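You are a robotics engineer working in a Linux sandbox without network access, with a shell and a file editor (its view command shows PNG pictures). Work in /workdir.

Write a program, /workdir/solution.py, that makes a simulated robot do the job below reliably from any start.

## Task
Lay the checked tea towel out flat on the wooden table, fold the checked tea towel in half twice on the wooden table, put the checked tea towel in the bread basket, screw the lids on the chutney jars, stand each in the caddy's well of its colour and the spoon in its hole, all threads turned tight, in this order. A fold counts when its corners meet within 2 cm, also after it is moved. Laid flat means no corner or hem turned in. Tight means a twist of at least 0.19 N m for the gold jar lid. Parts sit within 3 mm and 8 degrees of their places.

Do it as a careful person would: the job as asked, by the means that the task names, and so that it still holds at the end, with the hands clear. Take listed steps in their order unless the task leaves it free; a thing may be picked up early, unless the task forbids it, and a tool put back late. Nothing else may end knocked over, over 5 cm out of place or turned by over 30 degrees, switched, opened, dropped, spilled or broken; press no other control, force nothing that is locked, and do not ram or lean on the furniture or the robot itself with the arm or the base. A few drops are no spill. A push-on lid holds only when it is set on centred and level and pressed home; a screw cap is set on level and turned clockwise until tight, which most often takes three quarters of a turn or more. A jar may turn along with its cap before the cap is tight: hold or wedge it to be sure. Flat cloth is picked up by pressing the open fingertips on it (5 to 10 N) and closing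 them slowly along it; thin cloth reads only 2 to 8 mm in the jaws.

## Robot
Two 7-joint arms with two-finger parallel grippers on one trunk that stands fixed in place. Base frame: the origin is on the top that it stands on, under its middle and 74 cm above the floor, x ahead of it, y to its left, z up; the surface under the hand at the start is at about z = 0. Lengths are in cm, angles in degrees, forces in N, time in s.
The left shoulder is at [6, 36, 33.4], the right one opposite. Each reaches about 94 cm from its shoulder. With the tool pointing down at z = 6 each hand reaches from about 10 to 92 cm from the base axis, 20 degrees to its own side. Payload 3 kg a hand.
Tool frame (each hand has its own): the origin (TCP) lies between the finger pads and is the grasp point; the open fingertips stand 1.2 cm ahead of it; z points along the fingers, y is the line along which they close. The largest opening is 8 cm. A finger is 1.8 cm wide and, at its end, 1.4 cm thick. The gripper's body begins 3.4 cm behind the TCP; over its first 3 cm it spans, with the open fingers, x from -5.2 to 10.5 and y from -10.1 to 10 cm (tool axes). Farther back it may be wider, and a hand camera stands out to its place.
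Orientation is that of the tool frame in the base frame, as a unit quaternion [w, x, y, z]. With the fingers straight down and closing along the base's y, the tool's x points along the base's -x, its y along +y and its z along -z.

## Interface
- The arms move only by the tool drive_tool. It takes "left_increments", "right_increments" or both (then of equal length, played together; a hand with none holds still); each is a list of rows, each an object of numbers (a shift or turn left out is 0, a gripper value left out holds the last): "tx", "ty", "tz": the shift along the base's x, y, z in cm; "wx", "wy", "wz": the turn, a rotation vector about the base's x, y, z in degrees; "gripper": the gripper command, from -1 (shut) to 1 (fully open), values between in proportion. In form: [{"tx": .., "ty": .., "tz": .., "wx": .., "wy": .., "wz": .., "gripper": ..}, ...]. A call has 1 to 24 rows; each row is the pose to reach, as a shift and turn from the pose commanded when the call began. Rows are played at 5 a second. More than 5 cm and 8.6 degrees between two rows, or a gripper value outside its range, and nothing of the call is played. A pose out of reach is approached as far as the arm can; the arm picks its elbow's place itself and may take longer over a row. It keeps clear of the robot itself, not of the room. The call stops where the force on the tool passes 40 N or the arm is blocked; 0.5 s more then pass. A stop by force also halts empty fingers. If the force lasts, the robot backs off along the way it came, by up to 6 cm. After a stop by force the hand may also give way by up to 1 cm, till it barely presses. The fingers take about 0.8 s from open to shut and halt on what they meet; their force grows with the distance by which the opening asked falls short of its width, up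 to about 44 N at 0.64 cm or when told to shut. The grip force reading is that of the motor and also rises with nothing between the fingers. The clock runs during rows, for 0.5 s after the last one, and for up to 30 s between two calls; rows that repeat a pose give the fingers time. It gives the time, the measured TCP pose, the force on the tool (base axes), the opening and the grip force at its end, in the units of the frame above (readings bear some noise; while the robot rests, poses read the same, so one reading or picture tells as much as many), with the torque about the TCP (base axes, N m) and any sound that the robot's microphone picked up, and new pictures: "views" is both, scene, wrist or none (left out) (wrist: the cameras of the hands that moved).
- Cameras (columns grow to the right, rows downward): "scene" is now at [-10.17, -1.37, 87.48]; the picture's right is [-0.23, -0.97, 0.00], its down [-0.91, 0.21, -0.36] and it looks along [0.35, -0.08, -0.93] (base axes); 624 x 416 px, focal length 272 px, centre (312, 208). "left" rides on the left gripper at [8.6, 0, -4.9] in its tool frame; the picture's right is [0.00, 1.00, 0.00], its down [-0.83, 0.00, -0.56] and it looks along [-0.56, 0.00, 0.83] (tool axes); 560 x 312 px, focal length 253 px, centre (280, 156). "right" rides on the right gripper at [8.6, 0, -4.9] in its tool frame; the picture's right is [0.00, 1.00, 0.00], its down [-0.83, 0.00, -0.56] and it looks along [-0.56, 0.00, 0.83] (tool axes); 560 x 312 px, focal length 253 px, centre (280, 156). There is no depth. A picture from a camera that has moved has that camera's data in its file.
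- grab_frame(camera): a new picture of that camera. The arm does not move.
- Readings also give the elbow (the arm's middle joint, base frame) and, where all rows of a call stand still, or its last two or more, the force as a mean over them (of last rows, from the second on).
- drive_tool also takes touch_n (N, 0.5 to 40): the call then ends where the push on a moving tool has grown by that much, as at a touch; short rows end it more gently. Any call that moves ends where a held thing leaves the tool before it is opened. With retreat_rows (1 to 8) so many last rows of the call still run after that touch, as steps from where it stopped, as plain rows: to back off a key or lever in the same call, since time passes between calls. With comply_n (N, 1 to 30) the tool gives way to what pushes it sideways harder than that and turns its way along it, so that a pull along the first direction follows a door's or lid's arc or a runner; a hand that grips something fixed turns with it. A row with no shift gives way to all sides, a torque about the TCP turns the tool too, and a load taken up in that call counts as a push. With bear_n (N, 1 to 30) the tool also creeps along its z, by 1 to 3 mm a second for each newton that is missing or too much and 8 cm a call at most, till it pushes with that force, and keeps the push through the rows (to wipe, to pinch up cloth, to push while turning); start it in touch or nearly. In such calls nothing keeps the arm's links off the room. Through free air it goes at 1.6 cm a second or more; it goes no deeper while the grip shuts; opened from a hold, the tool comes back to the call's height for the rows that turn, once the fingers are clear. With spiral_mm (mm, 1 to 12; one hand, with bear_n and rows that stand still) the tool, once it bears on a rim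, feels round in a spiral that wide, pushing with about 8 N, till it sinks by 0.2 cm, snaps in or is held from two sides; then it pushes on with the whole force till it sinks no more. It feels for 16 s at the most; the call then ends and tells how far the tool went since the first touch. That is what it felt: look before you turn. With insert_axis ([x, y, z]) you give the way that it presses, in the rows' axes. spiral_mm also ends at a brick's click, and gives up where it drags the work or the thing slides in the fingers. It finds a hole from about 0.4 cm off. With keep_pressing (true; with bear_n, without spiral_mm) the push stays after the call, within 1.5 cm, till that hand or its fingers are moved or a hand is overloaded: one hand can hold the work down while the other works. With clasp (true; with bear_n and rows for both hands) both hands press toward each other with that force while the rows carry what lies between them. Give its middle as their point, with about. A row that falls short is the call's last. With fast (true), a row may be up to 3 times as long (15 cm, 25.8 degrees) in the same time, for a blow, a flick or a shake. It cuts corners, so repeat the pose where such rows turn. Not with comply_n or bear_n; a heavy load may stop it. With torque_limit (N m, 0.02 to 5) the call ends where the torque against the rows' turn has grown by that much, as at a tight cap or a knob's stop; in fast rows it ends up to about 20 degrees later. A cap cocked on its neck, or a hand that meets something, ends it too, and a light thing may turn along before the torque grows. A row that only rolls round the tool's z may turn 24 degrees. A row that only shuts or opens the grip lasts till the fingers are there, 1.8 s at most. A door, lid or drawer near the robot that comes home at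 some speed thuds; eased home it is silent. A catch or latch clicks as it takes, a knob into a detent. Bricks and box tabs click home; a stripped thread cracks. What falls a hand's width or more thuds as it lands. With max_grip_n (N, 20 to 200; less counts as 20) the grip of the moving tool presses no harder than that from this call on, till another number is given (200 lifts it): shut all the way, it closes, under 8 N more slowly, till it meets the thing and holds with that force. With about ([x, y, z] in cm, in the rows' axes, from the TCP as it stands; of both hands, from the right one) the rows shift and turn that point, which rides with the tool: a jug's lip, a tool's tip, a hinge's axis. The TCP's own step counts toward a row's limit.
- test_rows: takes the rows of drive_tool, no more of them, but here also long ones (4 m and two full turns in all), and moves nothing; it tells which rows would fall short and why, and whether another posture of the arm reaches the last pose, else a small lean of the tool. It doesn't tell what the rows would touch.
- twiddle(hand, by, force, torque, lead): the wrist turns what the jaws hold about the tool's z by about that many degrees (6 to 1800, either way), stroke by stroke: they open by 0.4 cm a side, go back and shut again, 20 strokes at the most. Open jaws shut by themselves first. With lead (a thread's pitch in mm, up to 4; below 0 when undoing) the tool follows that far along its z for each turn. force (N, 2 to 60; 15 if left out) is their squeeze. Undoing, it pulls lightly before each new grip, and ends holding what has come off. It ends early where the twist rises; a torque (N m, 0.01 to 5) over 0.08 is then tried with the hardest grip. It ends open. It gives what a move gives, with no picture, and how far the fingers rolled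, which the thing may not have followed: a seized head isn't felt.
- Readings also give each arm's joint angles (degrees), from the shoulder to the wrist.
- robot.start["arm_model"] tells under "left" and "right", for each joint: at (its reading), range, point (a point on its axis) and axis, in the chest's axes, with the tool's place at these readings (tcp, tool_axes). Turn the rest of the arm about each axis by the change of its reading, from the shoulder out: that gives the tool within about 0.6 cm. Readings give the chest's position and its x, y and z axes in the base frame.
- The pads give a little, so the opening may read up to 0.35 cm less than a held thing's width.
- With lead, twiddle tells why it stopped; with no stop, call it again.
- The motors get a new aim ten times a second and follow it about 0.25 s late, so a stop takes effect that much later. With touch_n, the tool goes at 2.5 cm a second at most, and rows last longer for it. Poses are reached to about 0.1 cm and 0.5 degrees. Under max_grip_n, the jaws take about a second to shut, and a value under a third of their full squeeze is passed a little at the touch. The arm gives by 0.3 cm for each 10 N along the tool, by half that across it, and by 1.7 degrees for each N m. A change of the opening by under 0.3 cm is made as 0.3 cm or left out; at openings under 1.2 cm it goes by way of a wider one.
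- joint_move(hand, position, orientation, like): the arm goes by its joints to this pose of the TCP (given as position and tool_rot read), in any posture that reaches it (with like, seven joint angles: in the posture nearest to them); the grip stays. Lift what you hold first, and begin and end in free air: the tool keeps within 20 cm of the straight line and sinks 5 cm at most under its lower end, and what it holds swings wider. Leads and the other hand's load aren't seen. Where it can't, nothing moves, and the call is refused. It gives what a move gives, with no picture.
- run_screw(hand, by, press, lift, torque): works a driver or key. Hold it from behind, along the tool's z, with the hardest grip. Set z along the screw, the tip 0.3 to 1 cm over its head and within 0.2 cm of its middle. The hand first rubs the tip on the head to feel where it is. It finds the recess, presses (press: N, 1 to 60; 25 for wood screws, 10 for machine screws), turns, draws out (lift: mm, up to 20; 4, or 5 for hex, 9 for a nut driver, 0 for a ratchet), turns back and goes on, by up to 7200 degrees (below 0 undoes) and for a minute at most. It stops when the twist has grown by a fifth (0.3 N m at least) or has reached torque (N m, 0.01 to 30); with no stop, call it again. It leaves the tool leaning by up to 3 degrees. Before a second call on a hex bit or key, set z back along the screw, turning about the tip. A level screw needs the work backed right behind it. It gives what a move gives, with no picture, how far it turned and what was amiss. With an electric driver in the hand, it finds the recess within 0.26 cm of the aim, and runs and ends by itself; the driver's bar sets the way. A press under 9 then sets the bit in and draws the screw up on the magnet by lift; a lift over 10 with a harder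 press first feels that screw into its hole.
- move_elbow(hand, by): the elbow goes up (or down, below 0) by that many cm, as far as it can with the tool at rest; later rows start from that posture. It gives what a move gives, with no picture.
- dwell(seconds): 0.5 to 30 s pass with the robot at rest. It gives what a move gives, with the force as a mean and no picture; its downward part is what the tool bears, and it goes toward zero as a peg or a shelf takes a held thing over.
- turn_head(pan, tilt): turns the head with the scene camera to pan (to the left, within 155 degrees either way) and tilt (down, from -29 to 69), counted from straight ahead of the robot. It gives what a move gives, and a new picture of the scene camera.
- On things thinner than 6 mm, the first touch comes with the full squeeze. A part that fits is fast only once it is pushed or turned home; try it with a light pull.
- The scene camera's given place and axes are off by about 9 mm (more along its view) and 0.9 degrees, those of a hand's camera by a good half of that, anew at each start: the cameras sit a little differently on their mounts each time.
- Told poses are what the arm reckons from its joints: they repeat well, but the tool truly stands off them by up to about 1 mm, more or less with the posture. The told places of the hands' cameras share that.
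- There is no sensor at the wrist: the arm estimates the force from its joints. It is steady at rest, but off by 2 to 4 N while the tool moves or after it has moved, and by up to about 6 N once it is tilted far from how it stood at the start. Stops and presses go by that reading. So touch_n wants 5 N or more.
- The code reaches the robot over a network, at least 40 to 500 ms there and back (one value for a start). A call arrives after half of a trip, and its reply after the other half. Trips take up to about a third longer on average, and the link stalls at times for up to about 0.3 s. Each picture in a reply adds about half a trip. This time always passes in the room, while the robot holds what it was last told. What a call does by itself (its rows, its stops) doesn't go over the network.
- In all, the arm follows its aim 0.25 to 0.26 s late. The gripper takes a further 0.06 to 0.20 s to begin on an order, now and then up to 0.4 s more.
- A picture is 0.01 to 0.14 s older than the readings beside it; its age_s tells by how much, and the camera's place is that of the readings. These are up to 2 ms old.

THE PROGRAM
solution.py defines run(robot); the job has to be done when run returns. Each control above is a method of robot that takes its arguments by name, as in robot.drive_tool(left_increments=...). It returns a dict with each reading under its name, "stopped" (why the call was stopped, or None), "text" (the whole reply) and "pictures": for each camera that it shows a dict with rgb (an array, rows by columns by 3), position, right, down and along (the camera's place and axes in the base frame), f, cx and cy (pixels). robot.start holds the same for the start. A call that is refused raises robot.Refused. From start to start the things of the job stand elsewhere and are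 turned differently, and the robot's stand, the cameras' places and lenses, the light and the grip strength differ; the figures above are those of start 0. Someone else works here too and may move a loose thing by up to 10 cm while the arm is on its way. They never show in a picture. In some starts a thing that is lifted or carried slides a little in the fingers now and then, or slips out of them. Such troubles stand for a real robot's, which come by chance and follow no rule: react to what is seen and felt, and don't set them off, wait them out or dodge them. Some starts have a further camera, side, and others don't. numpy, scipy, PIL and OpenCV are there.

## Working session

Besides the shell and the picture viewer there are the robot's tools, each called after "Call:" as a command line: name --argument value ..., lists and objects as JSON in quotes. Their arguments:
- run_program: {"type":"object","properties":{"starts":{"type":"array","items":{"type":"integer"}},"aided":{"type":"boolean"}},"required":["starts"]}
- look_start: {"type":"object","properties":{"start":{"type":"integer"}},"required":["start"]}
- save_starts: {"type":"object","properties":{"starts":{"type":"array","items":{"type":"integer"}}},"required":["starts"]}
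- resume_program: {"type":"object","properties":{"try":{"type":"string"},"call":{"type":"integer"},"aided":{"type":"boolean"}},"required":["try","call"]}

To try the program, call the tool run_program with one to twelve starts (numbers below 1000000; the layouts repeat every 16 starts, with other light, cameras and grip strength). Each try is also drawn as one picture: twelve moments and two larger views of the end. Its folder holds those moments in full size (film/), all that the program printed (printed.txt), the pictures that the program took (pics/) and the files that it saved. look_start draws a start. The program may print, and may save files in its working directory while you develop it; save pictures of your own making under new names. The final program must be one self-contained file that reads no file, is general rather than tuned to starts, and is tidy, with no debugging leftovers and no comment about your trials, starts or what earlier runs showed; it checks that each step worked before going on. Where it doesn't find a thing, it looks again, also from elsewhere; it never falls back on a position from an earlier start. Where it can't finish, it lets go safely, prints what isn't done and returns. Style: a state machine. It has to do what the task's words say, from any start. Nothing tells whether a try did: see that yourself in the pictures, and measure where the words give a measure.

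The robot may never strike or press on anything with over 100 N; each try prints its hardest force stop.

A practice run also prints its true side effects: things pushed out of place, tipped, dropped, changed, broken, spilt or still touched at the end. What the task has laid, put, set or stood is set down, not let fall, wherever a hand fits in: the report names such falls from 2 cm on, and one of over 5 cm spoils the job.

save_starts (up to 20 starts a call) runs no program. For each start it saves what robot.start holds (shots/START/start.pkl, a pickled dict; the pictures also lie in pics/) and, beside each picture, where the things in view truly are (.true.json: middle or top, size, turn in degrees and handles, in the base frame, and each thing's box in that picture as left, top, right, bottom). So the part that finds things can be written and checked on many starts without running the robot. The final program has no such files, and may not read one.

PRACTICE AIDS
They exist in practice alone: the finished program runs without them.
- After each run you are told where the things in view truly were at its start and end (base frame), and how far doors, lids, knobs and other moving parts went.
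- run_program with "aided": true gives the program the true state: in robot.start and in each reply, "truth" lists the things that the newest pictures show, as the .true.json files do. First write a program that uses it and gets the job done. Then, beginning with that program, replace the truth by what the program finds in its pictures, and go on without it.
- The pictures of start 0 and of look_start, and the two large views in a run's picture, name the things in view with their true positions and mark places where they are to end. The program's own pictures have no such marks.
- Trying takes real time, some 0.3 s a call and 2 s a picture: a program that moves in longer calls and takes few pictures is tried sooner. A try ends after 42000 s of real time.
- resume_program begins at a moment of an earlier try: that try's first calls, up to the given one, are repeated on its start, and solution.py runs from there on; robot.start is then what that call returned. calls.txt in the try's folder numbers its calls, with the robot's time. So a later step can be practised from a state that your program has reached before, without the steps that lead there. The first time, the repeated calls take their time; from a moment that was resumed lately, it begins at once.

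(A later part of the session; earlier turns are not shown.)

```bash
cd /workdir; sed -n 260,346p src/g_towel.py; cat src/z_main.py
```

```text
        self.place = self.place + shift

    def draw(self, shift, turn=0.0):
        """Slides and turns the towel: a spread one by its leading side, a strip nearer to the end that has farther to go."""
        box, offset = self.box, np.zeros(2)
        if self.stage <= FLAT:
            shares = np.abs([unit(shift) @ box.ahead, unit(shift) @ box.left])
            room = (vec(box.depth, box.breadth) / 2 - np.maximum(3.0, 1.5 + 5.4 * shares[::-1])) / (shares + 1e-6)
            offset = room.min() * unit(shift)
        elif self.stage == HALVED:
            offset = np.clip(turn * shift[1] / 4, -4, 9) * box.ahead
        way = shift + norm(offset) * toward(heading(offset) + turn) - offset
        self.slide(box.centre + offset, way, turn, box.yaw + 90 if self.stage == HALVED else heading(shift))

    def grip_overhang(self, grasp):
        """Takes all layers that stand over the table's edge by their faces. Drawing back as it closes combs their tips out."""
        worker = self.worker
        grasp = pose((grasp[0], TABLE_EDGE + FINGERTIP + 0.25), 0.1, *grasp[3:])
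        worker.move(left=[pose(grasp, 22, grasp[3]), shifted(grasp, (0, 8), 11), shifted(grasp, (0, 5))], opening=6.5)
        worker.move(left=grasp, step=1.0, touch_n=8)
        worker.shut_gently("left", vec(0, 0.5, 0.4))

    def take_edge(self, fold):
        """Scoops up the cloth next to both ends of the edge that is to be folded over."""
        worker, missing = self.worker, HANDS
        if not all(worker.is_free(fold.pose(hand, FLAP - 2.75, FINGERTIP)) for hand in HANDS):
            raise Setback("there is no room for the hands at the towel")
        for hand, z in zip(HANDS, (13, 8)):
            worker.travel(hand, fold.pose(hand, FLAP - 2.75, z), over=z + 2, opening=5.5)
        self.look_close("left")
        for _ in range(3):
            worker.scoop({hand: fold.pose(hand, FLAP, 0) for hand in missing}, -fold.way, 5.5)
            missing = [hand for hand in missing if not worker.has_cloth(hand)]
            if not missing:
                return
        raise Setback("the towel's edge could not be taken")

    def far_edge(self, guess, way):
        """The middle of the edge that trails on the table, and the way toward it; each camera gives what is near it."""
        points = [np.empty((0, 2))]
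        for hand in HANDS:
            towel = Towel(self.worker.view(hand), guess, LENGTH / 2 + 12, z=0.25, last_row=np.inf)
            if towel.found:
                points.append(towel.rim[np.abs((towel.rim - self.worker.pose(hand)[:2]) @ left_of(way)) < 19])
        return fit_end(np.concatenate(points), guess, way, LENGTH)

    def wipe_open(self, fold, flap):
        """Lets go of a folded-over edge. The trailing finger catches its turned-back hem, lifts it over and presses it.

        A step gives that finger's place from where the cloth was pinned, its height over the cloth and the jaws' opening.
        """
        back_off = [(-0.9, 1.3, 2.0), (-1.5, 1.3, 4.0), (-2.0, 1.3, 6.0)] + [(-2.2, 1.3, 8.0)] * 4
        stroke = [(-2.2, 0.6), (-2.2, 0.25), (-1.4, 0.2), (-0.6, 0.2), (0.2, 0.2), (0.9, 0.25), (1.6, 0.4), (2.3, 0.7),
                  (3.0, 0.95), (3.7, 0.9), (4.2, 0.6)] + [(FLAP, up) for up in (0.25, 0.0, -0.2, -0.28, 1.0, 3.0)]

        def at(hand, along, up, width):
            roll = np.interp(along, (0.2, 3.0), (4, 13))
            p = fold.pose(hand, along + np.interp(along, (0, FLAP), (-flap, -FLAP)) + width / 2, 0)
            slope = math.sin(math.radians(roll))
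            z = contact_height(p, 2) + up + (width / 2 + 1.4) * slope
            return tipped(shifted(p, -FINGERTIP * slope * fold.way, z), fold.way, roll)

        for steps in (back_off, [(along, up, np.clip(6.3 - along, 2.7, 8.0)) for along, up in stroke]):
            self.worker.play_grips({hand: [self.worker.pose(hand)] + [at(hand, *step) for step in steps] for hand in HANDS},
                                   [step[2] for step in steps])
        self.worker.move(**{hand: shifted(self.worker.pose(hand), -3 * fold.way, 8) for hand in HANDS})

    def stroke_down(self, xy, stroke):
        """Strokes a corner flat with the left hand's shut fingers, and presses it at the stroke's end."""
        worker, press = self.worker, pose(xy, FINGERTIP + 2.4 * PLY, heading(stroke) - 90)
        worker.travel("left", shifted(press, -stroke, 4), over=press[2] + 6, opening=0)
        worker.move(left=[shifted(press, -stroke, 0.7), shifted(press, z=0.25)], step=1.0)
        worker.move(left=[shifted(press, z=-0.25), shifted(press, z=0.4)], step=0.3)
        worker.lift("left", 8)

    # ---- states

    def survey(self):
        """Looks at the towel and picks the step that brings it on from how it lies."""
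        towel = self.find_towel()
        if self.stage == HALVED and self.misfit(HALVED) < 4 and WIDTH < self.box.depth < LENGTH - 0.4 and self.smoothed < 2:
            return self.stretch_strip
        if self.stage == CRUMPLED or self.misfit(self.stage) > TOLERANCE[self.stage]:
            self.stage = FLAT if self.misfit(FLAT) < 1.0 and towel.evenness(self.box) > 0.78 else CRUMPLED
        if self.stage == HALVED and self.box.breadth > self.box.depth:
            return self.turn_strip
        if self.stage != CRUMPLED:


# ---------------------------------------------------------------- the state machine

def work_through(work, state, restart, patience):
    """Runs states till one returns None. After a setback it recovers and goes on from `restart`."""
    for _ in range(patience):
        try:
            state = state()
        except Setback as setback:
            print(f"{state.__name__}: {setback}")
            with contextlib.suppress(Setback):
                work.recover()
            state = restart
        if state is None:
            return True
    return False


def run(robot):
    worker = Worker(robot)
    towel, jars = TowelWork(worker), JarWork(worker)
    for work, state, patience in ((jars, jars.get_ready, 4), (towel, towel.survey, 70), (jars, jars.choose_step, 40)):
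        if not work_through(work, state, state, patience):
            for let_go in (work.recover, jars.put_spoon_back):
                with contextlib.suppress(Setback):
                    let_go()
            break
    for hand in HANDS:
        with contextlib.suppress(Setback):
            worker.park(hand)
    undone = towel.undone() + jars.undone()
    print("Not done: " + "; ".join(undone) + "." if undone else "The job is done.")
```

```bash
cd /workdir; cat src/d_towel.py; cat src/f_robot.py
```

```text
# ---------------------------------------------------------------- finding the towel

LENGTH, WIDTH, CHECK = 39.6, 31.5, 1.98
FINGER_ROW = 228  # a hand camera sees its own fingers below this row


class Corner:
    """A point of the towel's outline, the heading from it into the cloth, and how like a true corner it looks."""

    def __init__(self, xy, inward, likeness):
        self.xy, self.inward, self.likeness = xy, inward, likeness


class Rectangle:
    """A rectangle on the table; `ahead` is the direction of its sides that lies nearest to x."""

    def __init__(self, centre, yaw, depth, breadth):
        self.centre, self.yaw, self.depth, self.breadth = centre, yaw, depth, breadth
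        self.ahead, self.left = toward(yaw), toward(yaw + 90)

    def point(self, ahead, left):
        return self.centre + np.multiply.outer(ahead, self.ahead) + np.multiply.outer(left, self.left)

    def corners(self):
        return self.point(self.depth / 2 * vec(-1, -1, 1, 1), self.breadth / 2 * vec(-1, 1, 1, -1))

    def local(self, xy):
        return (xy - self.centre) @ np.array([self.ahead, self.left]).T

    def contains(self, xy, margin=0.0):
        return bool((np.abs(self.local(xy)) < vec(self.depth, self.breadth) / 2 + margin).all())

    def clip(self, xy, inset):
        """The nearest point that lies at least this far inside."""
        room = vec(self.depth, self.breadth) / 2 - inset
        return self.point(*np.clip(self.local(xy), -room, room))


def checks(along, across):
    """The redness of the weave at these distances from the outer edges of a red check."""
    first, second = (np.clip(0.5 + 1.5 * np.sin(np.pi * d / CHECK), 0, 1) for d in (along, across))
    return 0.25 * (first + second) + 0.5 * first * second


def woodiness(red, yellow):
    """A measure of colour that is lower for both the white and the red of the cloth than for the wood next to it."""
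    return yellow - 0.6 * np.maximum(red - yellow - 0.15, 0)


def correlation(a, b):
    a, b = (x - x.mean(axis=-1, keepdims=True) for x in (a, b))
    return (a * b).sum(axis=-1) / np.sqrt((a * a).sum(axis=-1) * (b * b).sum(axis=-1) + 1e-9)


class Towel:
    """The towel as one picture shows it, mapped onto the level z. Its red checks tell it from other things."""

    def __init__(self, view, near, reach=32.0, z=0.15, last_row=FINGER_ROW):
        grid = self.grid = Grid(near - reach, near + reach, 0.14)
        colours = view.sample(grid.xy, z)
        seen = np.isfinite(colours[..., 0]) & (view.project(with_height(grid.xy, z))[..., 1] < last_row)
        red, yellow = (np.where(seen, tint, 0).astype(np.float32)
                       for tint in view.tint(cv2.GaussianBlur(np.nan_to_num(colours), (0, 0), 1.0)))
        self.redness = red
        spots = cv2.morphologyEx(((red > 0.12) & (red - yellow > 0.3)).astype(np.uint8), cv2.MORPH_OPEN, grid.disc(0.3))
        labels, count = ndimage.label(cv2.dilate(spots, grid.disc(2.2)))
        numbers = [ndimage.label(spots * (labels == label))[1] for label in range(1, count + 1)]
        self.found = max(numbers, default=0) >= 3
        if not self.found:
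            return
        mask = self.cloth_around(spots * (labels == 1 + np.argmax(numbers)), red, yellow, seen)
        contour = max(cv2.findContours(mask, cv2.RETR_EXTERNAL, cv2.CHAIN_APPROX_NONE)[0], key=cv2.contourArea)
        self.mask = cv2.drawContours(np.zeros_like(mask), [contour], 0, 1, cv2.FILLED)
        self.soft_mask = cv2.GaussianBlur(self.mask.astype(np.float32), (0, 0), 1.0)
        self.outline = grid.low + grid.cell * contour[:, 0]
        self.centre = grid.xy[self.mask > 0].mean(axis=0)
        self.area = self.mask.sum() * grid.cell ** 2
        self.in_sight = cv2.erode(seen.astype(np.uint8), grid.disc(0.7), borderValue=0)
        self.rim = self.outline[self.in_sight[contour[:, 0, 1], contour[:, 0, 0]] > 0]
        self.whole = len(self.rim) == len(self.outline)

    def cloth_around(self, spots, red, yellow, seen):
        """Tells cloth from the wood next to it, even where that shines."""
        grid = self.grid
        distance = ndimage.distance_transform_edt(spots == 0) * grid.cell
        core = cv2.morphologyEx(spots, cv2.MORPH_CLOSE, grid.disc(2.4)) > 0
        shade = woodiness(red, yellow)
        cloth = grid.mean_where(shade, core & (cv2.dilate(spots, grid.disc(0.3)) == 0), 2.0)
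        shade = np.minimum(shade - cloth, 0.3)
        wood = grid.mean_over(cv2.dilate(grid.mean_over(shade * seen, 0.4), grid.disc(1.5)), 0.8)
        for _ in range(3):
            mask = seen & (((shade < wood / 2) & (distance < 3.4)) | (core & (shade < 0.09)))
            mask = cv2.morphologyEx(mask.astype(np.uint8), cv2.MORPH_OPEN, grid.disc(0.15))
            bare = seen & (ndimage.binary_fill_holes(cv2.dilate(mask, grid.disc(0.3))) == 0) & (shade > 0.02)
            wood = grid.mean_where(shade, bare, 0.6)
        filled = ndimage.binary_fill_holes(mask).astype(np.uint8)
        return filled & cv2.dilate(cv2.morphologyEx(filled, cv2.MORPH_OPEN, grid.disc(0.9)), grid.disc(0.45))

    def corners(self, least=0.72):
        """The true corners that lie flat and free, the clearest first."""
        cover = self.grid.at(self.grid.mean_over(self.mask, 2.0), self.outline)
        peaks = (cover == ndimage.minimum_filter1d(cover, 31, mode="wrap")) & (cover > 0.15) & (cover < 0.4)
        peaks &= self.grid.at(self.in_sight, self.outline) > 0.9
        fitted = sorted((self.fit_corner(xy) for xy in self.outline[peaks]), key=lambda corner: -corner.likeness)
        return [corner for i, corner in enumerate(fitted)
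                if corner.likeness > least and all(norm(corner.xy - other.xy) > 2 for other in fitted[:i])]

    def inward_at(self, xy, radius):
        close = (self.mask > 0) & (np.linalg.norm(self.grid.xy - xy, axis=2) < radius)
        return heading(self.grid.xy[close].mean(axis=0) - xy)

    def fit_corner(self, guess):
        """Fits two square edges to the outline here and compares the cloth between them with the weave."""
        steps = np.arange(0.3, 4.6, 0.3)
        rim = np.concatenate([np.c_[steps, 0 * steps + gap] for gap in (0.2, 0.45, -0.2, -0.45)])
        rim, side = np.r_[rim, rim[:, ::-1]], np.tile(np.sign(rim[:, 1]), 2)
        shifts, inward = np.arange(-0.75, 0.76, 0.15), self.inward_at(guess, 3.5)
        places = guess + np.array(list(itertools.product(shifts, shifts)))
        best = (-1.0,)
        for angle in inward + np.arange(-12, 12.1, 2):
            edges = np.array([toward(angle - 45), toward(angle + 45)])
            fits = (2 * self.grid.at(self.soft_mask, places[:, None] + rim @ edges) - 1) @ side / len(side)
            best = max(best, (fits.max(), angle, places[fits.argmax()], edges), key=lambda trial: trial[0])
        fit, angle, xy, edges = best
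        patch = np.array(list(itertools.product(steps, steps)))
        weaves = np.array([checks(*(patch + CHECK * vec(*phase)).T) for phase in itertools.product((0, 1), (0, 1))])
        return Corner(xy, angle, min(fit, correlation(weaves, self.grid.at(self.redness, xy + patch @ edges)).max()))

    def edge_end(self, corner, side):
        """The corner at the end of a straight long edge, though it be rumpled; or None. `side` is 1 for the left edge."""
        xy, way, step = corner.xy, toward(corner.inward + 45 * side), LENGTH / 8
        for _ in range(7):
            ring = self.outline[np.abs(np.linalg.norm(self.outline - xy, axis=1) - step) < 0.11] - xy
            if not len(ring) or (ring @ way).max() < 0.94 * step:
                return None
            way = unit(ring[(ring @ way).argmax()])
            xy = xy + step * way
        return Corner(xy + step * way, heading(way) - 135 * side, 0.0)

    def tip(self, direction):
        """The end of the towel in this direction: a true corner if one lies there, else its farthest point."""
        reach = self.outline @ direction
        corners = [corner for corner in self.corners(0.6) if corner.xy @ direction > reach.max() - 2.5]
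        xy = self.outline[reach.argmax()]
        return corners[0] if corners else Corner(xy, self.inward_at(xy, 7.0), 0.0)

    def skew(self, corner):
        """By how much a corner's edges are turned from the weave that shows in the towel's middle."""
        close = np.linalg.norm(self.grid.xy - self.centre, axis=2) < 6.0
        waves = np.exp(1j * np.pi / CHECK * self.grid.xy[close] @ np.array([toward(angle) for angle in range(180)]).T)
        strength = np.abs((self.redness[close] - self.redness[close].mean()) @ waves)
        return abs(nearest_turn(corner.inward - 45 - np.argmax(strength[:90] + strength[90:]), 0, 90))

    def long_side(self, corner):
        """1 if a corner's long edge is its left one, -1 if it is its right one, and 0 where that does not show."""
        left, right = (((self.outline - corner.xy) @ toward(corner.inward + turn)).max() for turn in (45, -45))
        return int(np.sign(left - right)) if max(left, right) > WIDTH + 0.5 else 0

    def rectangle(self):
        """The rectangle along the outline's four sides, and how far the outline strays from it."""
        centre, _, angle = cv2.minAreaRect(self.outline.astype(np.float32))
        centre, yaw = np.array(centre), nearest_turn(angle, 0.0, 90.0)
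        for _ in range(3):
            local = (self.outline - centre) @ np.array([toward(yaw), toward(yaw + 90)]).T
            sides = np.c_[local, -local]
            nearest = (sides - sides.max(axis=0)).argmax(axis=1)
            offsets = np.array([np.median(sides[nearest == i, i]) for i in range(4)])
            across, gaps = (sides[np.arange(len(sides)), (nearest + k) % 4] for k in (1, 0))
            gaps = gaps - offsets[nearest]
            centre = centre + (offsets[:2] - offsets[2:]) / 2 @ np.array([toward(yaw), toward(yaw + 90)])
            yaw -= math.degrees(np.clip(gaps, -0.5, 0.5) @ across / (across @ across))
        box = Rectangle(centre, yaw, *(offsets[:2] + offsets[2:] + self.grid.cell))
        missing = max(np.linalg.norm(self.outline - corner, axis=1).min() for corner in box.corners())
        return box, max(np.abs(gaps).max(), missing - 0.3)

    def notch(self, box):
        """How wide the step is that layers which don't meet leave at the rectangle's far left corner."""
        first, second = (self.outline[(self.outline @ toward(box.yaw + turn)).argmax()] for turn in (20, 70))
        return norm(first - second)

    def evenness(self, box):
        """How well the worst patch of the rectangle shows one regular weave that runs along its sides."""
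        steps = np.arange(-2.8, 2.9, 0.4)
        patch = np.array(list(itertools.product(steps, steps)))
        phases = np.arange(0, 2 * CHECK, CHECK / 6)
        weaves = np.array([checks(*(patch + phase).T) for phase in itertools.product(phases, phases)])
        spans = [np.linspace(3.4 - size / 2, size / 2 - 3.4, round(size / 3.5)) for size in (box.depth, box.breadth)]
        return min(correlation(weaves, self.grid.at(self.redness, box.point(*(patch + middle).T))).max()
                   for middle in itertools.product(*spans))


def fit_end(outline, end, way, breadth):
    """Fits the end of a strip about this broad to points of its outline; returns its middle and the way toward it."""
    expected = breadth
    for _ in range(12):
        along, across = ((outline - end) @ np.array([way, left_of(way)]).T).T
        beside, side = np.abs(across) - breadth / 2, np.sign(across)
        front = along > beside
        gaps = np.where(front, along, beside)
        used = (along > -9) & (np.abs(gaps) < 4) & (np.hypot(along, beside) > 2)
        if min((used & front).sum(), (used & ~front).sum()) < 15:
            raise Setback("the edge to fold onto is not to be seen")
        slopes = np.c_[front, ~front * side, ~front / 2, np.where(front, -across, side * along)]
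        weights = used / np.sqrt(np.maximum(np.abs(gaps), 0.15))
        ahead, left, wider, turn = np.linalg.lstsq(np.r_[slopes * weights[:, None], [(0, 0, 2, 0)]],
                                                   np.r_[gaps * weights, 2 * (expected - breadth)], rcond=None)[0]
        end, way, breadth = end + ahead * way + left * left_of(way), toward(heading(way) + math.degrees(turn)), breadth + wider
    return end, way


# ---------------------------------------------------------------- planning moves

FINGERTIP = 1.24  # how far the TCP stands over what the fingertips touch
PLY = 0.1  # how thick one layer of cloth is
PRESS_DEPTH = 0.27  # sent this far past a touch, the fingertips bear with about 7 N
PARKED = {"left": pose((48, 40), 30, -20), "right": pose((38, -52), 30, 30)}
PLAIN_POSTURE = {"left": [5, -20, 0, 145, 0, 55, -25], "right": [-27, -30, 0, 155, 0, 55, -57]}  # joint angles when parked
HUB = {"left": pose((32, 10), 22, -60), "right": pose((25, 6), 18, 80)}
ROBOT_POSTS = [(6, 36, 9.5, 60), (6, -36, 9.5, 60), (0, 0, 7.5, 90)]  # x, y, radius and height
WRIST_POINTS = [(*(radius * toward(angle)), z) for angle in range(0, 360, 30)
                for radius, z in ((4.5, -11), (5, -16), (6, -21), (6, -27))]
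WALL = 78.3


def hand_points(opening):
    """Points on the outside of the fingers, the gripper's body and its camera, in tool axes."""
    fingers = [(x, side * (opening / 2 + y), z) for side in (-1, 1) for x in (-0.9, 0.9)
               for z, thickness in ((1.2, 1.4), (-1.0, 2.0), (-3.4, 2.8)) for y in (0, thickness)]
    body = [(x, y, z) for x in (-3.2, 0, 3.2) for y in np.linspace(-10.2, 10.2, 11) for z in (-3.4, -10)]
    camera = [(x, y, -4.7) for x in (-5.4, 5.5, 8, 10.9) for y in (-2, 0, 2)]
    return np.array(fingers + body + camera)


def clearance(p, opening, posts):
    """The least gap between the hand at this pose and a number of upright posts."""
    points, posts = rotation(p).apply(hand_points(opening)) + p[:3], np.array(posts + ROBOT_POSTS)
    beside = np.linalg.norm(points[:, None, :2] - posts[:, :2], axis=2) - posts[:, 2]
    return float(np.maximum(beside, points[:, None, 2] - posts[:, 3]).min())


def room_below(p):
    """How high the gripper's body and camera stay over the table at this pose."""
    points = hand_points(0.0)
    return float(rotation(p).apply(points[points[:, 2] < -3])[:, 2].min() + p[2])


def room_at_back(p):
    """The least gap between the hand and wrist at this pose and the wall or the leaflet before it."""
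    x, y, z = (rotation(p).apply(np.r_[hand_points(5.0), WRIST_POINTS]) + p[:3]).T
    before = (z - STAND_SLOPE * (x - STAND_FRONT)) / math.hypot(1, STAND_SLOPE)
    return float(min(np.max([y - STAND_END, z - STAND_TOP, before], axis=0).min(), WALL - x.max()))


def contact_height(p, layers):
    """How high the TCP stands when the fingertips meet so many layers of cloth."""
    lean = math.radians(abs(p[4]))
    return FINGERTIP * math.cos(lean) + 0.9 * math.sin(lean) + 0.04 + PLY * layers


def tipped(p, direction, angle):
    """The pose rolled so that the fingers tip toward this direction, which lowers the finger on the other side."""
    return pose(p, p[2], p[3], p[4], math.copysign(angle, direction @ toward(p[3] + 90)))


class Worker(Arms):
    """The arms together with their cameras."""

    def __init__(self, robot):
        super().__init__(robot)
        self.lenses = {hand: Lens() for hand in HANDS}
        self.posts = []  # what stands on the table and is to be kept clear of

    def view(self, hand):
        return View(self.call("grab_frame", camera=hand)["pictures"][hand], self.lenses[hand])

    def is_free(self, p, opening=5.5):
        return min(room_at_back(p), clearance(p, opening, self.posts)) > 0.3

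    def route(self, hand, goal, over):
        """A clear way to the goal that stays at the height `over` or above and is in reach, or None."""
        now = self.pose(hand)
        rise, arrive = (at_height(p, max(p[2], over)) for p in (now, goal))
        hub = at_height(HUB[hand], max(HUB[hand][2], over))
        margin = min(3.0, room_at_back(now), max(0.5, room_at_back(goal))) - 0.3
        retreats = [shifted(now, shift, 4) for shift in (16 * unit(SHOULDER[hand] + (25, 0) - now[:2]), (-18, 0))]
        before = pose((min(goal[0], STAND_FRONT - 8), goal[1]), *arrive[2:])
        for path in ([rise, arrive, goal], [rise, pose(hub, hub[2], *now[3:]), hub, before, arrive, goal],
                     *([shifted(now, z=2), p, at_height(p, max(p[2], over)), arrive, goal] for p in retreats)):
            passed = np.concatenate([np.linspace(a, b, 15) for a, b in zip(path, path[1:])])
            if min(map(room_at_back, passed)) > margin and self.reaches(hand, path):
                return path
        return None

    def travel(self, hand, goals, over=16.0, **options):
        """Goes to the first of these poses that can be reached, and returns it."""
        for _ in range(2):
            for goal in np.atleast_2d(goals):
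                path = self.route(hand, goal, over)
                if path is not None:
                    with contextlib.suppress(OutOfReach):
                        self.move(**{hand: path}, **options)
                        return goal
            self.raise_elbows(*HANDS)
            self.unwind(hand)
        raise OutOfReach(f"the {hand} hand cannot reach {np.round(np.atleast_2d(goals)[0], 1).tolist()}")

    def raise_elbows(self, *hands):
        """Brings back elbows that have swung sideways, where they hinder both arms."""
        for hand in hands:
            with contextlib.suppress(Setback):
                self.call("move_elbow", hand=hand, by=20.0)

    def unwind(self, hand):
        """Parks an empty hand by its joints if the arm has wound itself up toward their ends."""
        if np.abs(self.reading[hand + "_joint angles"][:3]).max() > 110 and not self.holds(hand, 0.1, 6.0):
            x, y, z, w = map(float, rotation(PARKED[hand]).as_quat())
            with contextlib.suppress(Setback):
                self.call("joint_move", hand=hand, position=PARKED[hand][:3].tolist(), orientation=[w, x, y, z],
                          like=PLAIN_POSTURE[hand])

    def look_down(self, hand, xy, height, lean=-22.0, over=16.0, yaws=(45, 10, 80, -25, 120)):
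        """A picture from straight above a place."""
        side = 1 if hand == "right" else -1
        self.travel(hand, [view_pose(xy, height, side * yaw, lean) for yaw in yaws], over)
        return self.view(hand)

    def feel_down(self, hand, z, step=0.5, force=6):
        """Lowers the hand toward this height till it touches something; returns the height where it stands."""
        self.move(**{hand: at_height(self.pose(hand), z)}, step=step, touch_n=force)
        return self.pose(hand)[2]

    def holds(self, hand, least, most):
        return least < self.width(hand) < most and self.reading[hand + "_gripper_force"] > 2

    def park(self, hand):
        if norm(self.pose(hand)[:3] - PARKED[hand][:3]) > 1:
            self.travel(hand, PARKED[hand], over=22.0)
            self.unwind(hand)
            self.raise_elbows(hand)

    def pinch(self, grasps, opening, layers=1):
        """Presses the open fingertips on flat cloth and closes them slowly along it; tells whether they hold it."""
        touch = {hand: contact_height(p, layers) for hand, p in grasps.items()}
        self.press_down({hand: at_height(p, touch[hand]) for hand, p in grasps.items()}, opening)
        rise = {hand: float(np.clip(self.pose(hand)[2] - touch[hand], -0.15, 0.6)) for hand in grasps}
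        for _ in range(3):
            widths = np.r_[np.linspace(opening, 0, math.ceil(opening / 0.72) + 1)[1:], 0, 0]
            if self.play({hand: [{"gripper": gripper_value(width), "tx": 0.001 * i, "tz": rise[hand]}
                                 for i, width in enumerate(widths)] for hand in grasps}):
                break
            opening, rise = max(0.1, *(self.width(hand) for hand in grasps)), dict.fromkeys(grasps, -0.1)
        self.move(**{hand: at_height(self.pose(hand), touch[hand] + 2.0) for hand in grasps}, opening=0, step=1.5)
        return all(self.has_cloth(hand) for hand in grasps)

    def press_down(self, touching, opening):
        """Eases the open fingertips down to these poses, where they touch, and on till they press."""
        self.move(**{hand: shifted(p, z=2.5) for hand, p in touching.items()}, opening=opening, step=3.0)
        descent = [{"tz": z - 2.5} for z in (1.5, 0.8, 0.45, 0.3, 0.2, 0.1, 0.0, -0.1, -0.2, -PRESS_DEPTH, -PRESS_DEPTH)]
        self.play(dict.fromkeys(touching, descent))

    def scoop(self, pins, outward, opening):
        """Takes up an edge of the towel.

        One finger pins it at the place given for the hand, while the other one, on the `outward`
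        side, scrapes along the table toward it.
        """
        step, press = 0.13, 0.2  # how much higher the pinning finger stands, and the extra press while closing

        def at(pin, width):
            roll = math.atan2(step, max(width, 1.5) + 1.4)
            z = contact_height(pin, 0) - 0.04 + step - width / 2 * math.sin(roll)
            return tipped(pose(pin[:2] + max(width, 0.8) / 2 * outward, z, *pin[3:]), -outward, math.degrees(roll))

        starts = {hand: at(pin, opening) for hand, pin in pins.items()}
        self.press_down(starts, opening)
        for share in (1.0, 0.5, 0.0):
            widths = np.r_[opening, np.linspace(opening, 0, math.ceil(opening / 0.37) + 1), 0, 0]
            if self.play_grips({hand: [starts[hand]] + [shifted(at(pin, width), z=-share * press) for width in widths]
                                for hand, pin in pins.items()}, widths):
                break
            opening = max(0.1, *(self.width(hand) for hand in pins))
            starts = {hand: shifted(self.pose(hand), z=PRESS_DEPTH) for hand in pins}
        self.move(**{hand: pose(self.pose(hand), 3.5, *pin[3:]) for hand, pin in pins.items()}, opening=0, step=1.5)

    def play_grips(self, paths, widths):
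        """Goes from the first pose of each path through the others, a row each, with these openings of the jaws."""
        return self.play({hand: [dict(row, gripper=gripper_value(width), tx=row["tx"] + 0.001 * i)
                                 for i, (row, width) in enumerate(zip(rows_along(path), widths))]
                          for hand, path in paths.items()})

    def shut_gently(self, hand, shift=vec(0, 0, 0)):
        """Closes the jaws slowly on the cloth between them, while the hand moves by so much."""
        shares = vec(1, 0.84, 0.68, 0.53, 0.39, 0.27, 0.16, 0.06, 0, 0)
        self.play_grips({hand: [self.pose(hand) + (1 - share) * np.r_[shift, 0, 0, 0] for share in shares]},
                        self.width(hand) * shares[1:])
        self.grip(hand, 0)
        self.check_cloth(hand)

    def has_cloth(self, hand):
        return self.holds(hand, 0.1, 2.5)

    def check_cloth(self, *hands):
        for hand in hands:
            if not self.has_cloth(hand):
                raise Setback(f"the {hand} hand has no hold on the towel")

    def carry(self, step=3.0, **paths):
        self.move(step=step, opening=0, **paths)
        self.check_cloth(*paths)

    def release(self, hands, opening=3.5, z=12.0):
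        """Opens the fingers and raises the hands straight up."""
        self.play({hand: [{"gripper": gripper_value(max(opening, self.width(hand)))}] for hand in hands})
        self.move(**{hand: at_height(self.pose(hand), max(z, self.pose(hand)[2])) for hand in hands})
```

```bash
cd /workdir; cat src/a_base.py; cat src/b_view.py
```

```text
"""Folds the tea towel into the bread basket, closes the chutney jars and fills the caddy.

Lengths are in cm, angles in degrees and forces in N, all in the base frame. A pose is
[x, y, z, yaw, lean, roll]: with the last three at zero the fingers point down and close along y;
lean tips them toward the heading `yaw` (away from the hand camera), roll toward `yaw` + 90.
"""
import contextlib
import itertools
import math
from functools import partial

import cv2
import numpy as np
from scipy import ndimage
from scipy.optimize import least_squares, minimize
from scipy.spatial.transform import Rotation

HANDS = ("left", "right")
SHOULDER = {"left": np.array([6.0, 36.0]), "right": np.array([6.0, -36.0])}
MID_YAW = {"left": -45.0, "right": 45.0}  # middle of the wrist's range, counted from the arm's heading
YAW_RANGE = 135.0
MAX_ROWS = 24
ROW_KEYS = ("tx", "ty", "tz", "wx", "wy", "wz")


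class Setback(Exception):
    """A step did not work as planned; the state machine looks again and repeats it."""


class OutOfReach(Setback):
    """A hand did not get to a pose."""


# ---------------------------------------------------------------- geometry

def vec(*values):
    return np.array(values, float)


def norm(v):
    return float(np.linalg.norm(v))


def unit(v):
    return np.asarray(v, float) / max(norm(v), 1e-9)


def heading(v):
    return math.degrees(math.atan2(v[1], v[0]))


def toward(angle):
    return vec(math.cos(math.radians(angle)), math.sin(math.radians(angle)))


def left_of(v):
    return vec(-v[1], v[0])


def nearest_turn(angle, wanted, period=360.0):
    """The angle, changed by whole periods, that lies nearest to `wanted`."""
    return (angle - wanted + period / 2) % period - period / 2 + wanted


def pose(xy, z, yaw=0.0, lean=0.0, roll=0.0):
    return vec(xy[0], xy[1], z, yaw, lean, roll)


def shifted(p, xy=(0.0, 0.0), z=0.0, yaw=0.0):
    return p + pose(xy, z, yaw)


def at_height(p, z):
    return pose(p, z, *p[3:])


def rotation(p):
    return Rotation.from_euler("ZXY", [p[3], p[5], 180.0 - p[4]], degrees=True)


def mid_yaw(hand, xy):
    """The yaw at which the wrist stands in the middle of its range over this place."""
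    return heading(np.asarray(xy[:2]) - SHOULDER[hand]) + MID_YAW[hand]


def gripper_value(opening):
    return float(np.clip(opening / 4.0 - 1.0, -1.0, 1.0))


def rows_along(poses, opening=None):
    """The rows that lead from the first of these poses through the others."""
    rows, turn = [], np.zeros(3)
    for p in poses[1:]:
        short = (rotation(p) * rotation(poses[0]).inv()).as_rotvec(degrees=True)
        turn = min((short + 360 * k * unit(short) for k in (-1, 0, 1)), key=lambda t, last=turn: norm(t - last))
        rows.append(dict(zip(ROW_KEYS, map(float, np.r_[p[:3] - poses[0][:3], turn]))))
        if opening is not None:
            rows[-1]["gripper"] = gripper_value(opening)
    return rows


# ---------------------------------------------------------------- motion

class Arms:
    """Moves the hands through poses and keeps the newest readings."""

    def __init__(self, robot):
        self.robot = robot
        self.reading = robot.start

    def call(self, name, **arguments):
        try:
            reply = getattr(self.robot, name)(**arguments)
        except self.robot.Refused as refusal:
            raise Setback(f"{name} was refused: {refusal}") from refusal
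        if "left_position" in reply:
            self.reading = reply
        return reply

    def rotation(self, hand):
        w, x, y, z = self.reading[hand + "_tool_rot"]
        return Rotation.from_quat([x, y, z, w])

    def pose(self, hand):
        position = self.reading[hand + "_position"]
        yaw, roll, pitch = self.rotation(hand).as_euler("ZXY", degrees=True)
        return vec(*position, nearest_turn(yaw, mid_yaw(hand, position)), nearest_turn(180.0 - pitch, 0.0), roll)

    def width(self, hand):
        return self.reading[hand + "_width"]

    def force(self, hand):
        return np.array(self.reading[hand + "_ft_force"], float)

    def stopped_by(self, words):
        return words in (self.reading["stopped"] or "")

    def play(self, rows, **options):
        """Plays raw rows, given for each hand; tells whether all of them were played."""
        increments = {hand + "_increments": list(hand_rows) for hand, hand_rows in rows.items()}
        return not self.call("drive_tool", **increments, **options)["stopped"]

    def _steps(self, paths, step):
        """Cuts the hands' paths into equally many poses that are short enough for a row each."""
        steps = {hand: [self.pose(hand)] for hand in paths}
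        for index in range(max(len(path) for path in paths.values())):
            goals = [path[min(index, len(path) - 1)] for path in paths.values()]
            changes = [goal - steps[hand][-1] for hand, goal in zip(paths, goals)]
            count = math.ceil(max(max(norm(c[:3]) / step, np.abs(c[3:]).sum() / 8.3, 1e-3) for c in changes))
            for hand, change in zip(paths, changes):
                start = steps[hand][-1]
                steps[hand] += [start + change * i / count for i in range(1, count + 1)]
        return steps

    def move(self, step=4.5, opening=None, touch_n=None, max_grip_n=None, **paths):
        """Moves each named hand to a pose or through a list of poses.

        Returns True on arrival and False where `touch_n` ended the move; any other stop is a setback.
        """
        paths = {hand: np.atleast_2d(np.array(path, float)) for hand, path in paths.items()}
        options = {key: value for key, value in (("touch_n", touch_n), ("max_grip_n", max_grip_n)) if value}
        steps = self._steps(paths, step)
        for first in range(0, len(next(iter(steps.values()))) - 1, MAX_ROWS):
            chunk = {hand: poses[first:first + MAX_ROWS + 1] for hand, poses in steps.items()}
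            if not self.play({hand: rows_along(poses, opening) for hand, poses in chunk.items()}, **options):
                if touch_n and self.stopped_by("as was asked"):
                    return False
                raise Setback(self.reading["stopped"].split(";")[0])
            for hand, poses in chunk.items():
                now = self.pose(hand)
                if norm(now[:3] - poses[-1][:3]) > 1.5 or (rotation(now) * rotation(poses[-1]).inv()).magnitude() > 0.15:
                    raise OutOfReach(f"the {hand} hand fell short of {np.round(poses[-1], 1).tolist()}")
        return True

    def lift(self, hand, z, **options):
        """Raises the hand straight up to this height, if it is lower."""
        if self.pose(hand)[2] < z - 0.2:
            self.move(**{hand: at_height(self.pose(hand), z)}, **options)

    def grip(self, hands, opening, **options):
        hands = [hands] if isinstance(hands, str) else hands
        self.play({hand: [{"gripper": gripper_value(opening)}] * 2 for hand in hands}, **options)

    def reaches(self, hand, path):
        """Tells whether the hand can follow this path from where it is."""
        corners = [self.pose(hand)] + list(np.atleast_2d(np.array(path, float)))
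        poses = corners[:1]
        for a, b in zip(corners, corners[1:]):
            count = math.ceil(max(np.abs(b - a)[3:].sum() / 60.0, 1e-3))
            poses += [a + (b - a) * i / count for i in range(1, count + 1)]
        reply = self.robot.test_rows(**{hand + "_increments": rows_along(poses)})
        return hand + " hand would fall short" not in reply


# ---------------------------------------------------------------- pictures

CAMERA_MOUNT = vec(8.6, 0.0, -4.9)


def view_pose(xy, height, yaw, lean=-30.0):
    """The hand's pose that puts its camera at this height straight over xy."""
    p = pose(xy, height, yaw, lean)
    p[:3] -= rotation(p).apply(CAMERA_MOUNT)
    return p


class Lens:
    """What has been learnt about one camera: how it sits on its mount, and how it sees the table's colour."""

    def __init__(self):
        self.mount = np.zeros(6)
        self.wood = None


class View:
    """One picture with the place and axes of its camera."""

    def __init__(self, picture, lens):
        self.lens = lens
        self.rgb = np.asarray(picture["rgb"], np.float32)
        self.f, self.centre = picture["f"], vec(picture["cx"], picture["cy"]) - 0.5
        self.told_position = np.array(picture["position"], float)
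        self.told_axes = Rotation.from_matrix(np.array([picture["right"], picture["down"], picture["along"]]).T)
        if lens.wood is None:
            lens.wood = np.median(log_chroma(self.rgb).reshape(-1, 2), axis=0)

    @property
    def position(self):
        return self.told_position + self.told_axes.apply(self.lens.mount[:3])

    @property
    def axes(self):
        return (self.told_axes * Rotation.from_rotvec(self.lens.mount[3:], degrees=True)).as_matrix()

    def project(self, points):
        local = (points - self.position) @ self.axes
        return self.centre + self.f * local[..., :2] / np.maximum(local[..., 2:], 1e-3)

    def ground(self, pixels, z):
        """Where the rays of these pixels meet the level z."""
        slopes = (np.asarray(pixels, float) - self.centre) / self.f
        rays = np.concatenate([slopes, np.ones_like(slopes[..., :1])], axis=-1) @ self.axes.T
        return self.position[:2] + rays[..., :2] * (z - self.position[2]) / rays[..., 2:]

    def sample(self, xy, z):
        """The colours at a grid of places; NaN outside the picture."""
        pixels = self.project(with_height(xy, z)).astype(np.float32)
        return cv2.remap(self.rgb, np.clip(pixels, -9, 9999), None, cv2.INTER_LINEAR, borderValue=(np.nan,) * 3)

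    def tint(self, rgb):
        """Redness and yellowness of colours, counted from the table's."""
        chroma = log_chroma(rgb) - self.lens.wood
        return chroma[..., 0], chroma[..., 1]


def with_height(xy, z):
    xy = np.asarray(xy, float)
    return np.concatenate([xy, np.broadcast_to(np.asarray(z, float), xy.shape[:-1])[..., None]], axis=-1)


def log_chroma(rgb):
    logs = np.log(rgb + 6.0)
    return logs[..., :2] - logs[..., 1:]


class Grid:
    """A map of part of the table; rows run along y and columns along x."""

    def __init__(self, low, high, cell):
        self.low, self.cell = np.array(low, float), cell
        self.xy = np.stack(np.meshgrid(*(np.arange(a, b, cell) for a, b in zip(low, high))), axis=-1)

    def disc(self, radius):
        n = round(radius / self.cell)
        return (np.hypot(*np.mgrid[-n:n + 1, -n:n + 1]) <= radius / self.cell).astype(np.uint8)

    def mean_over(self, image, radius):
        disc = self.disc(radius).astype(np.float32)
        return cv2.filter2D(image.astype(np.float32), -1, disc / disc.sum(), borderType=cv2.BORDER_CONSTANT)

    def mean_where(self, image, valid, spread):
        """The mean of the valid cells round each cell; far from them, the mean of them all."""
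        total, weight = (cv2.GaussianBlur(np.float32(part), (0, 0), spread / self.cell) for part in (image * valid, valid))
        return (total + 1e-3 * total.sum() / max(weight.sum(), 1e-6)) / (weight + 1e-3)

    def at(self, image, xy):
        """The image's values at these places; zero off the map."""
        cells = (np.asarray(xy, float) - self.low) / self.cell
        return ndimage.map_coordinates(image.astype(np.float32), [cells[..., 1], cells[..., 0]], order=1)
```

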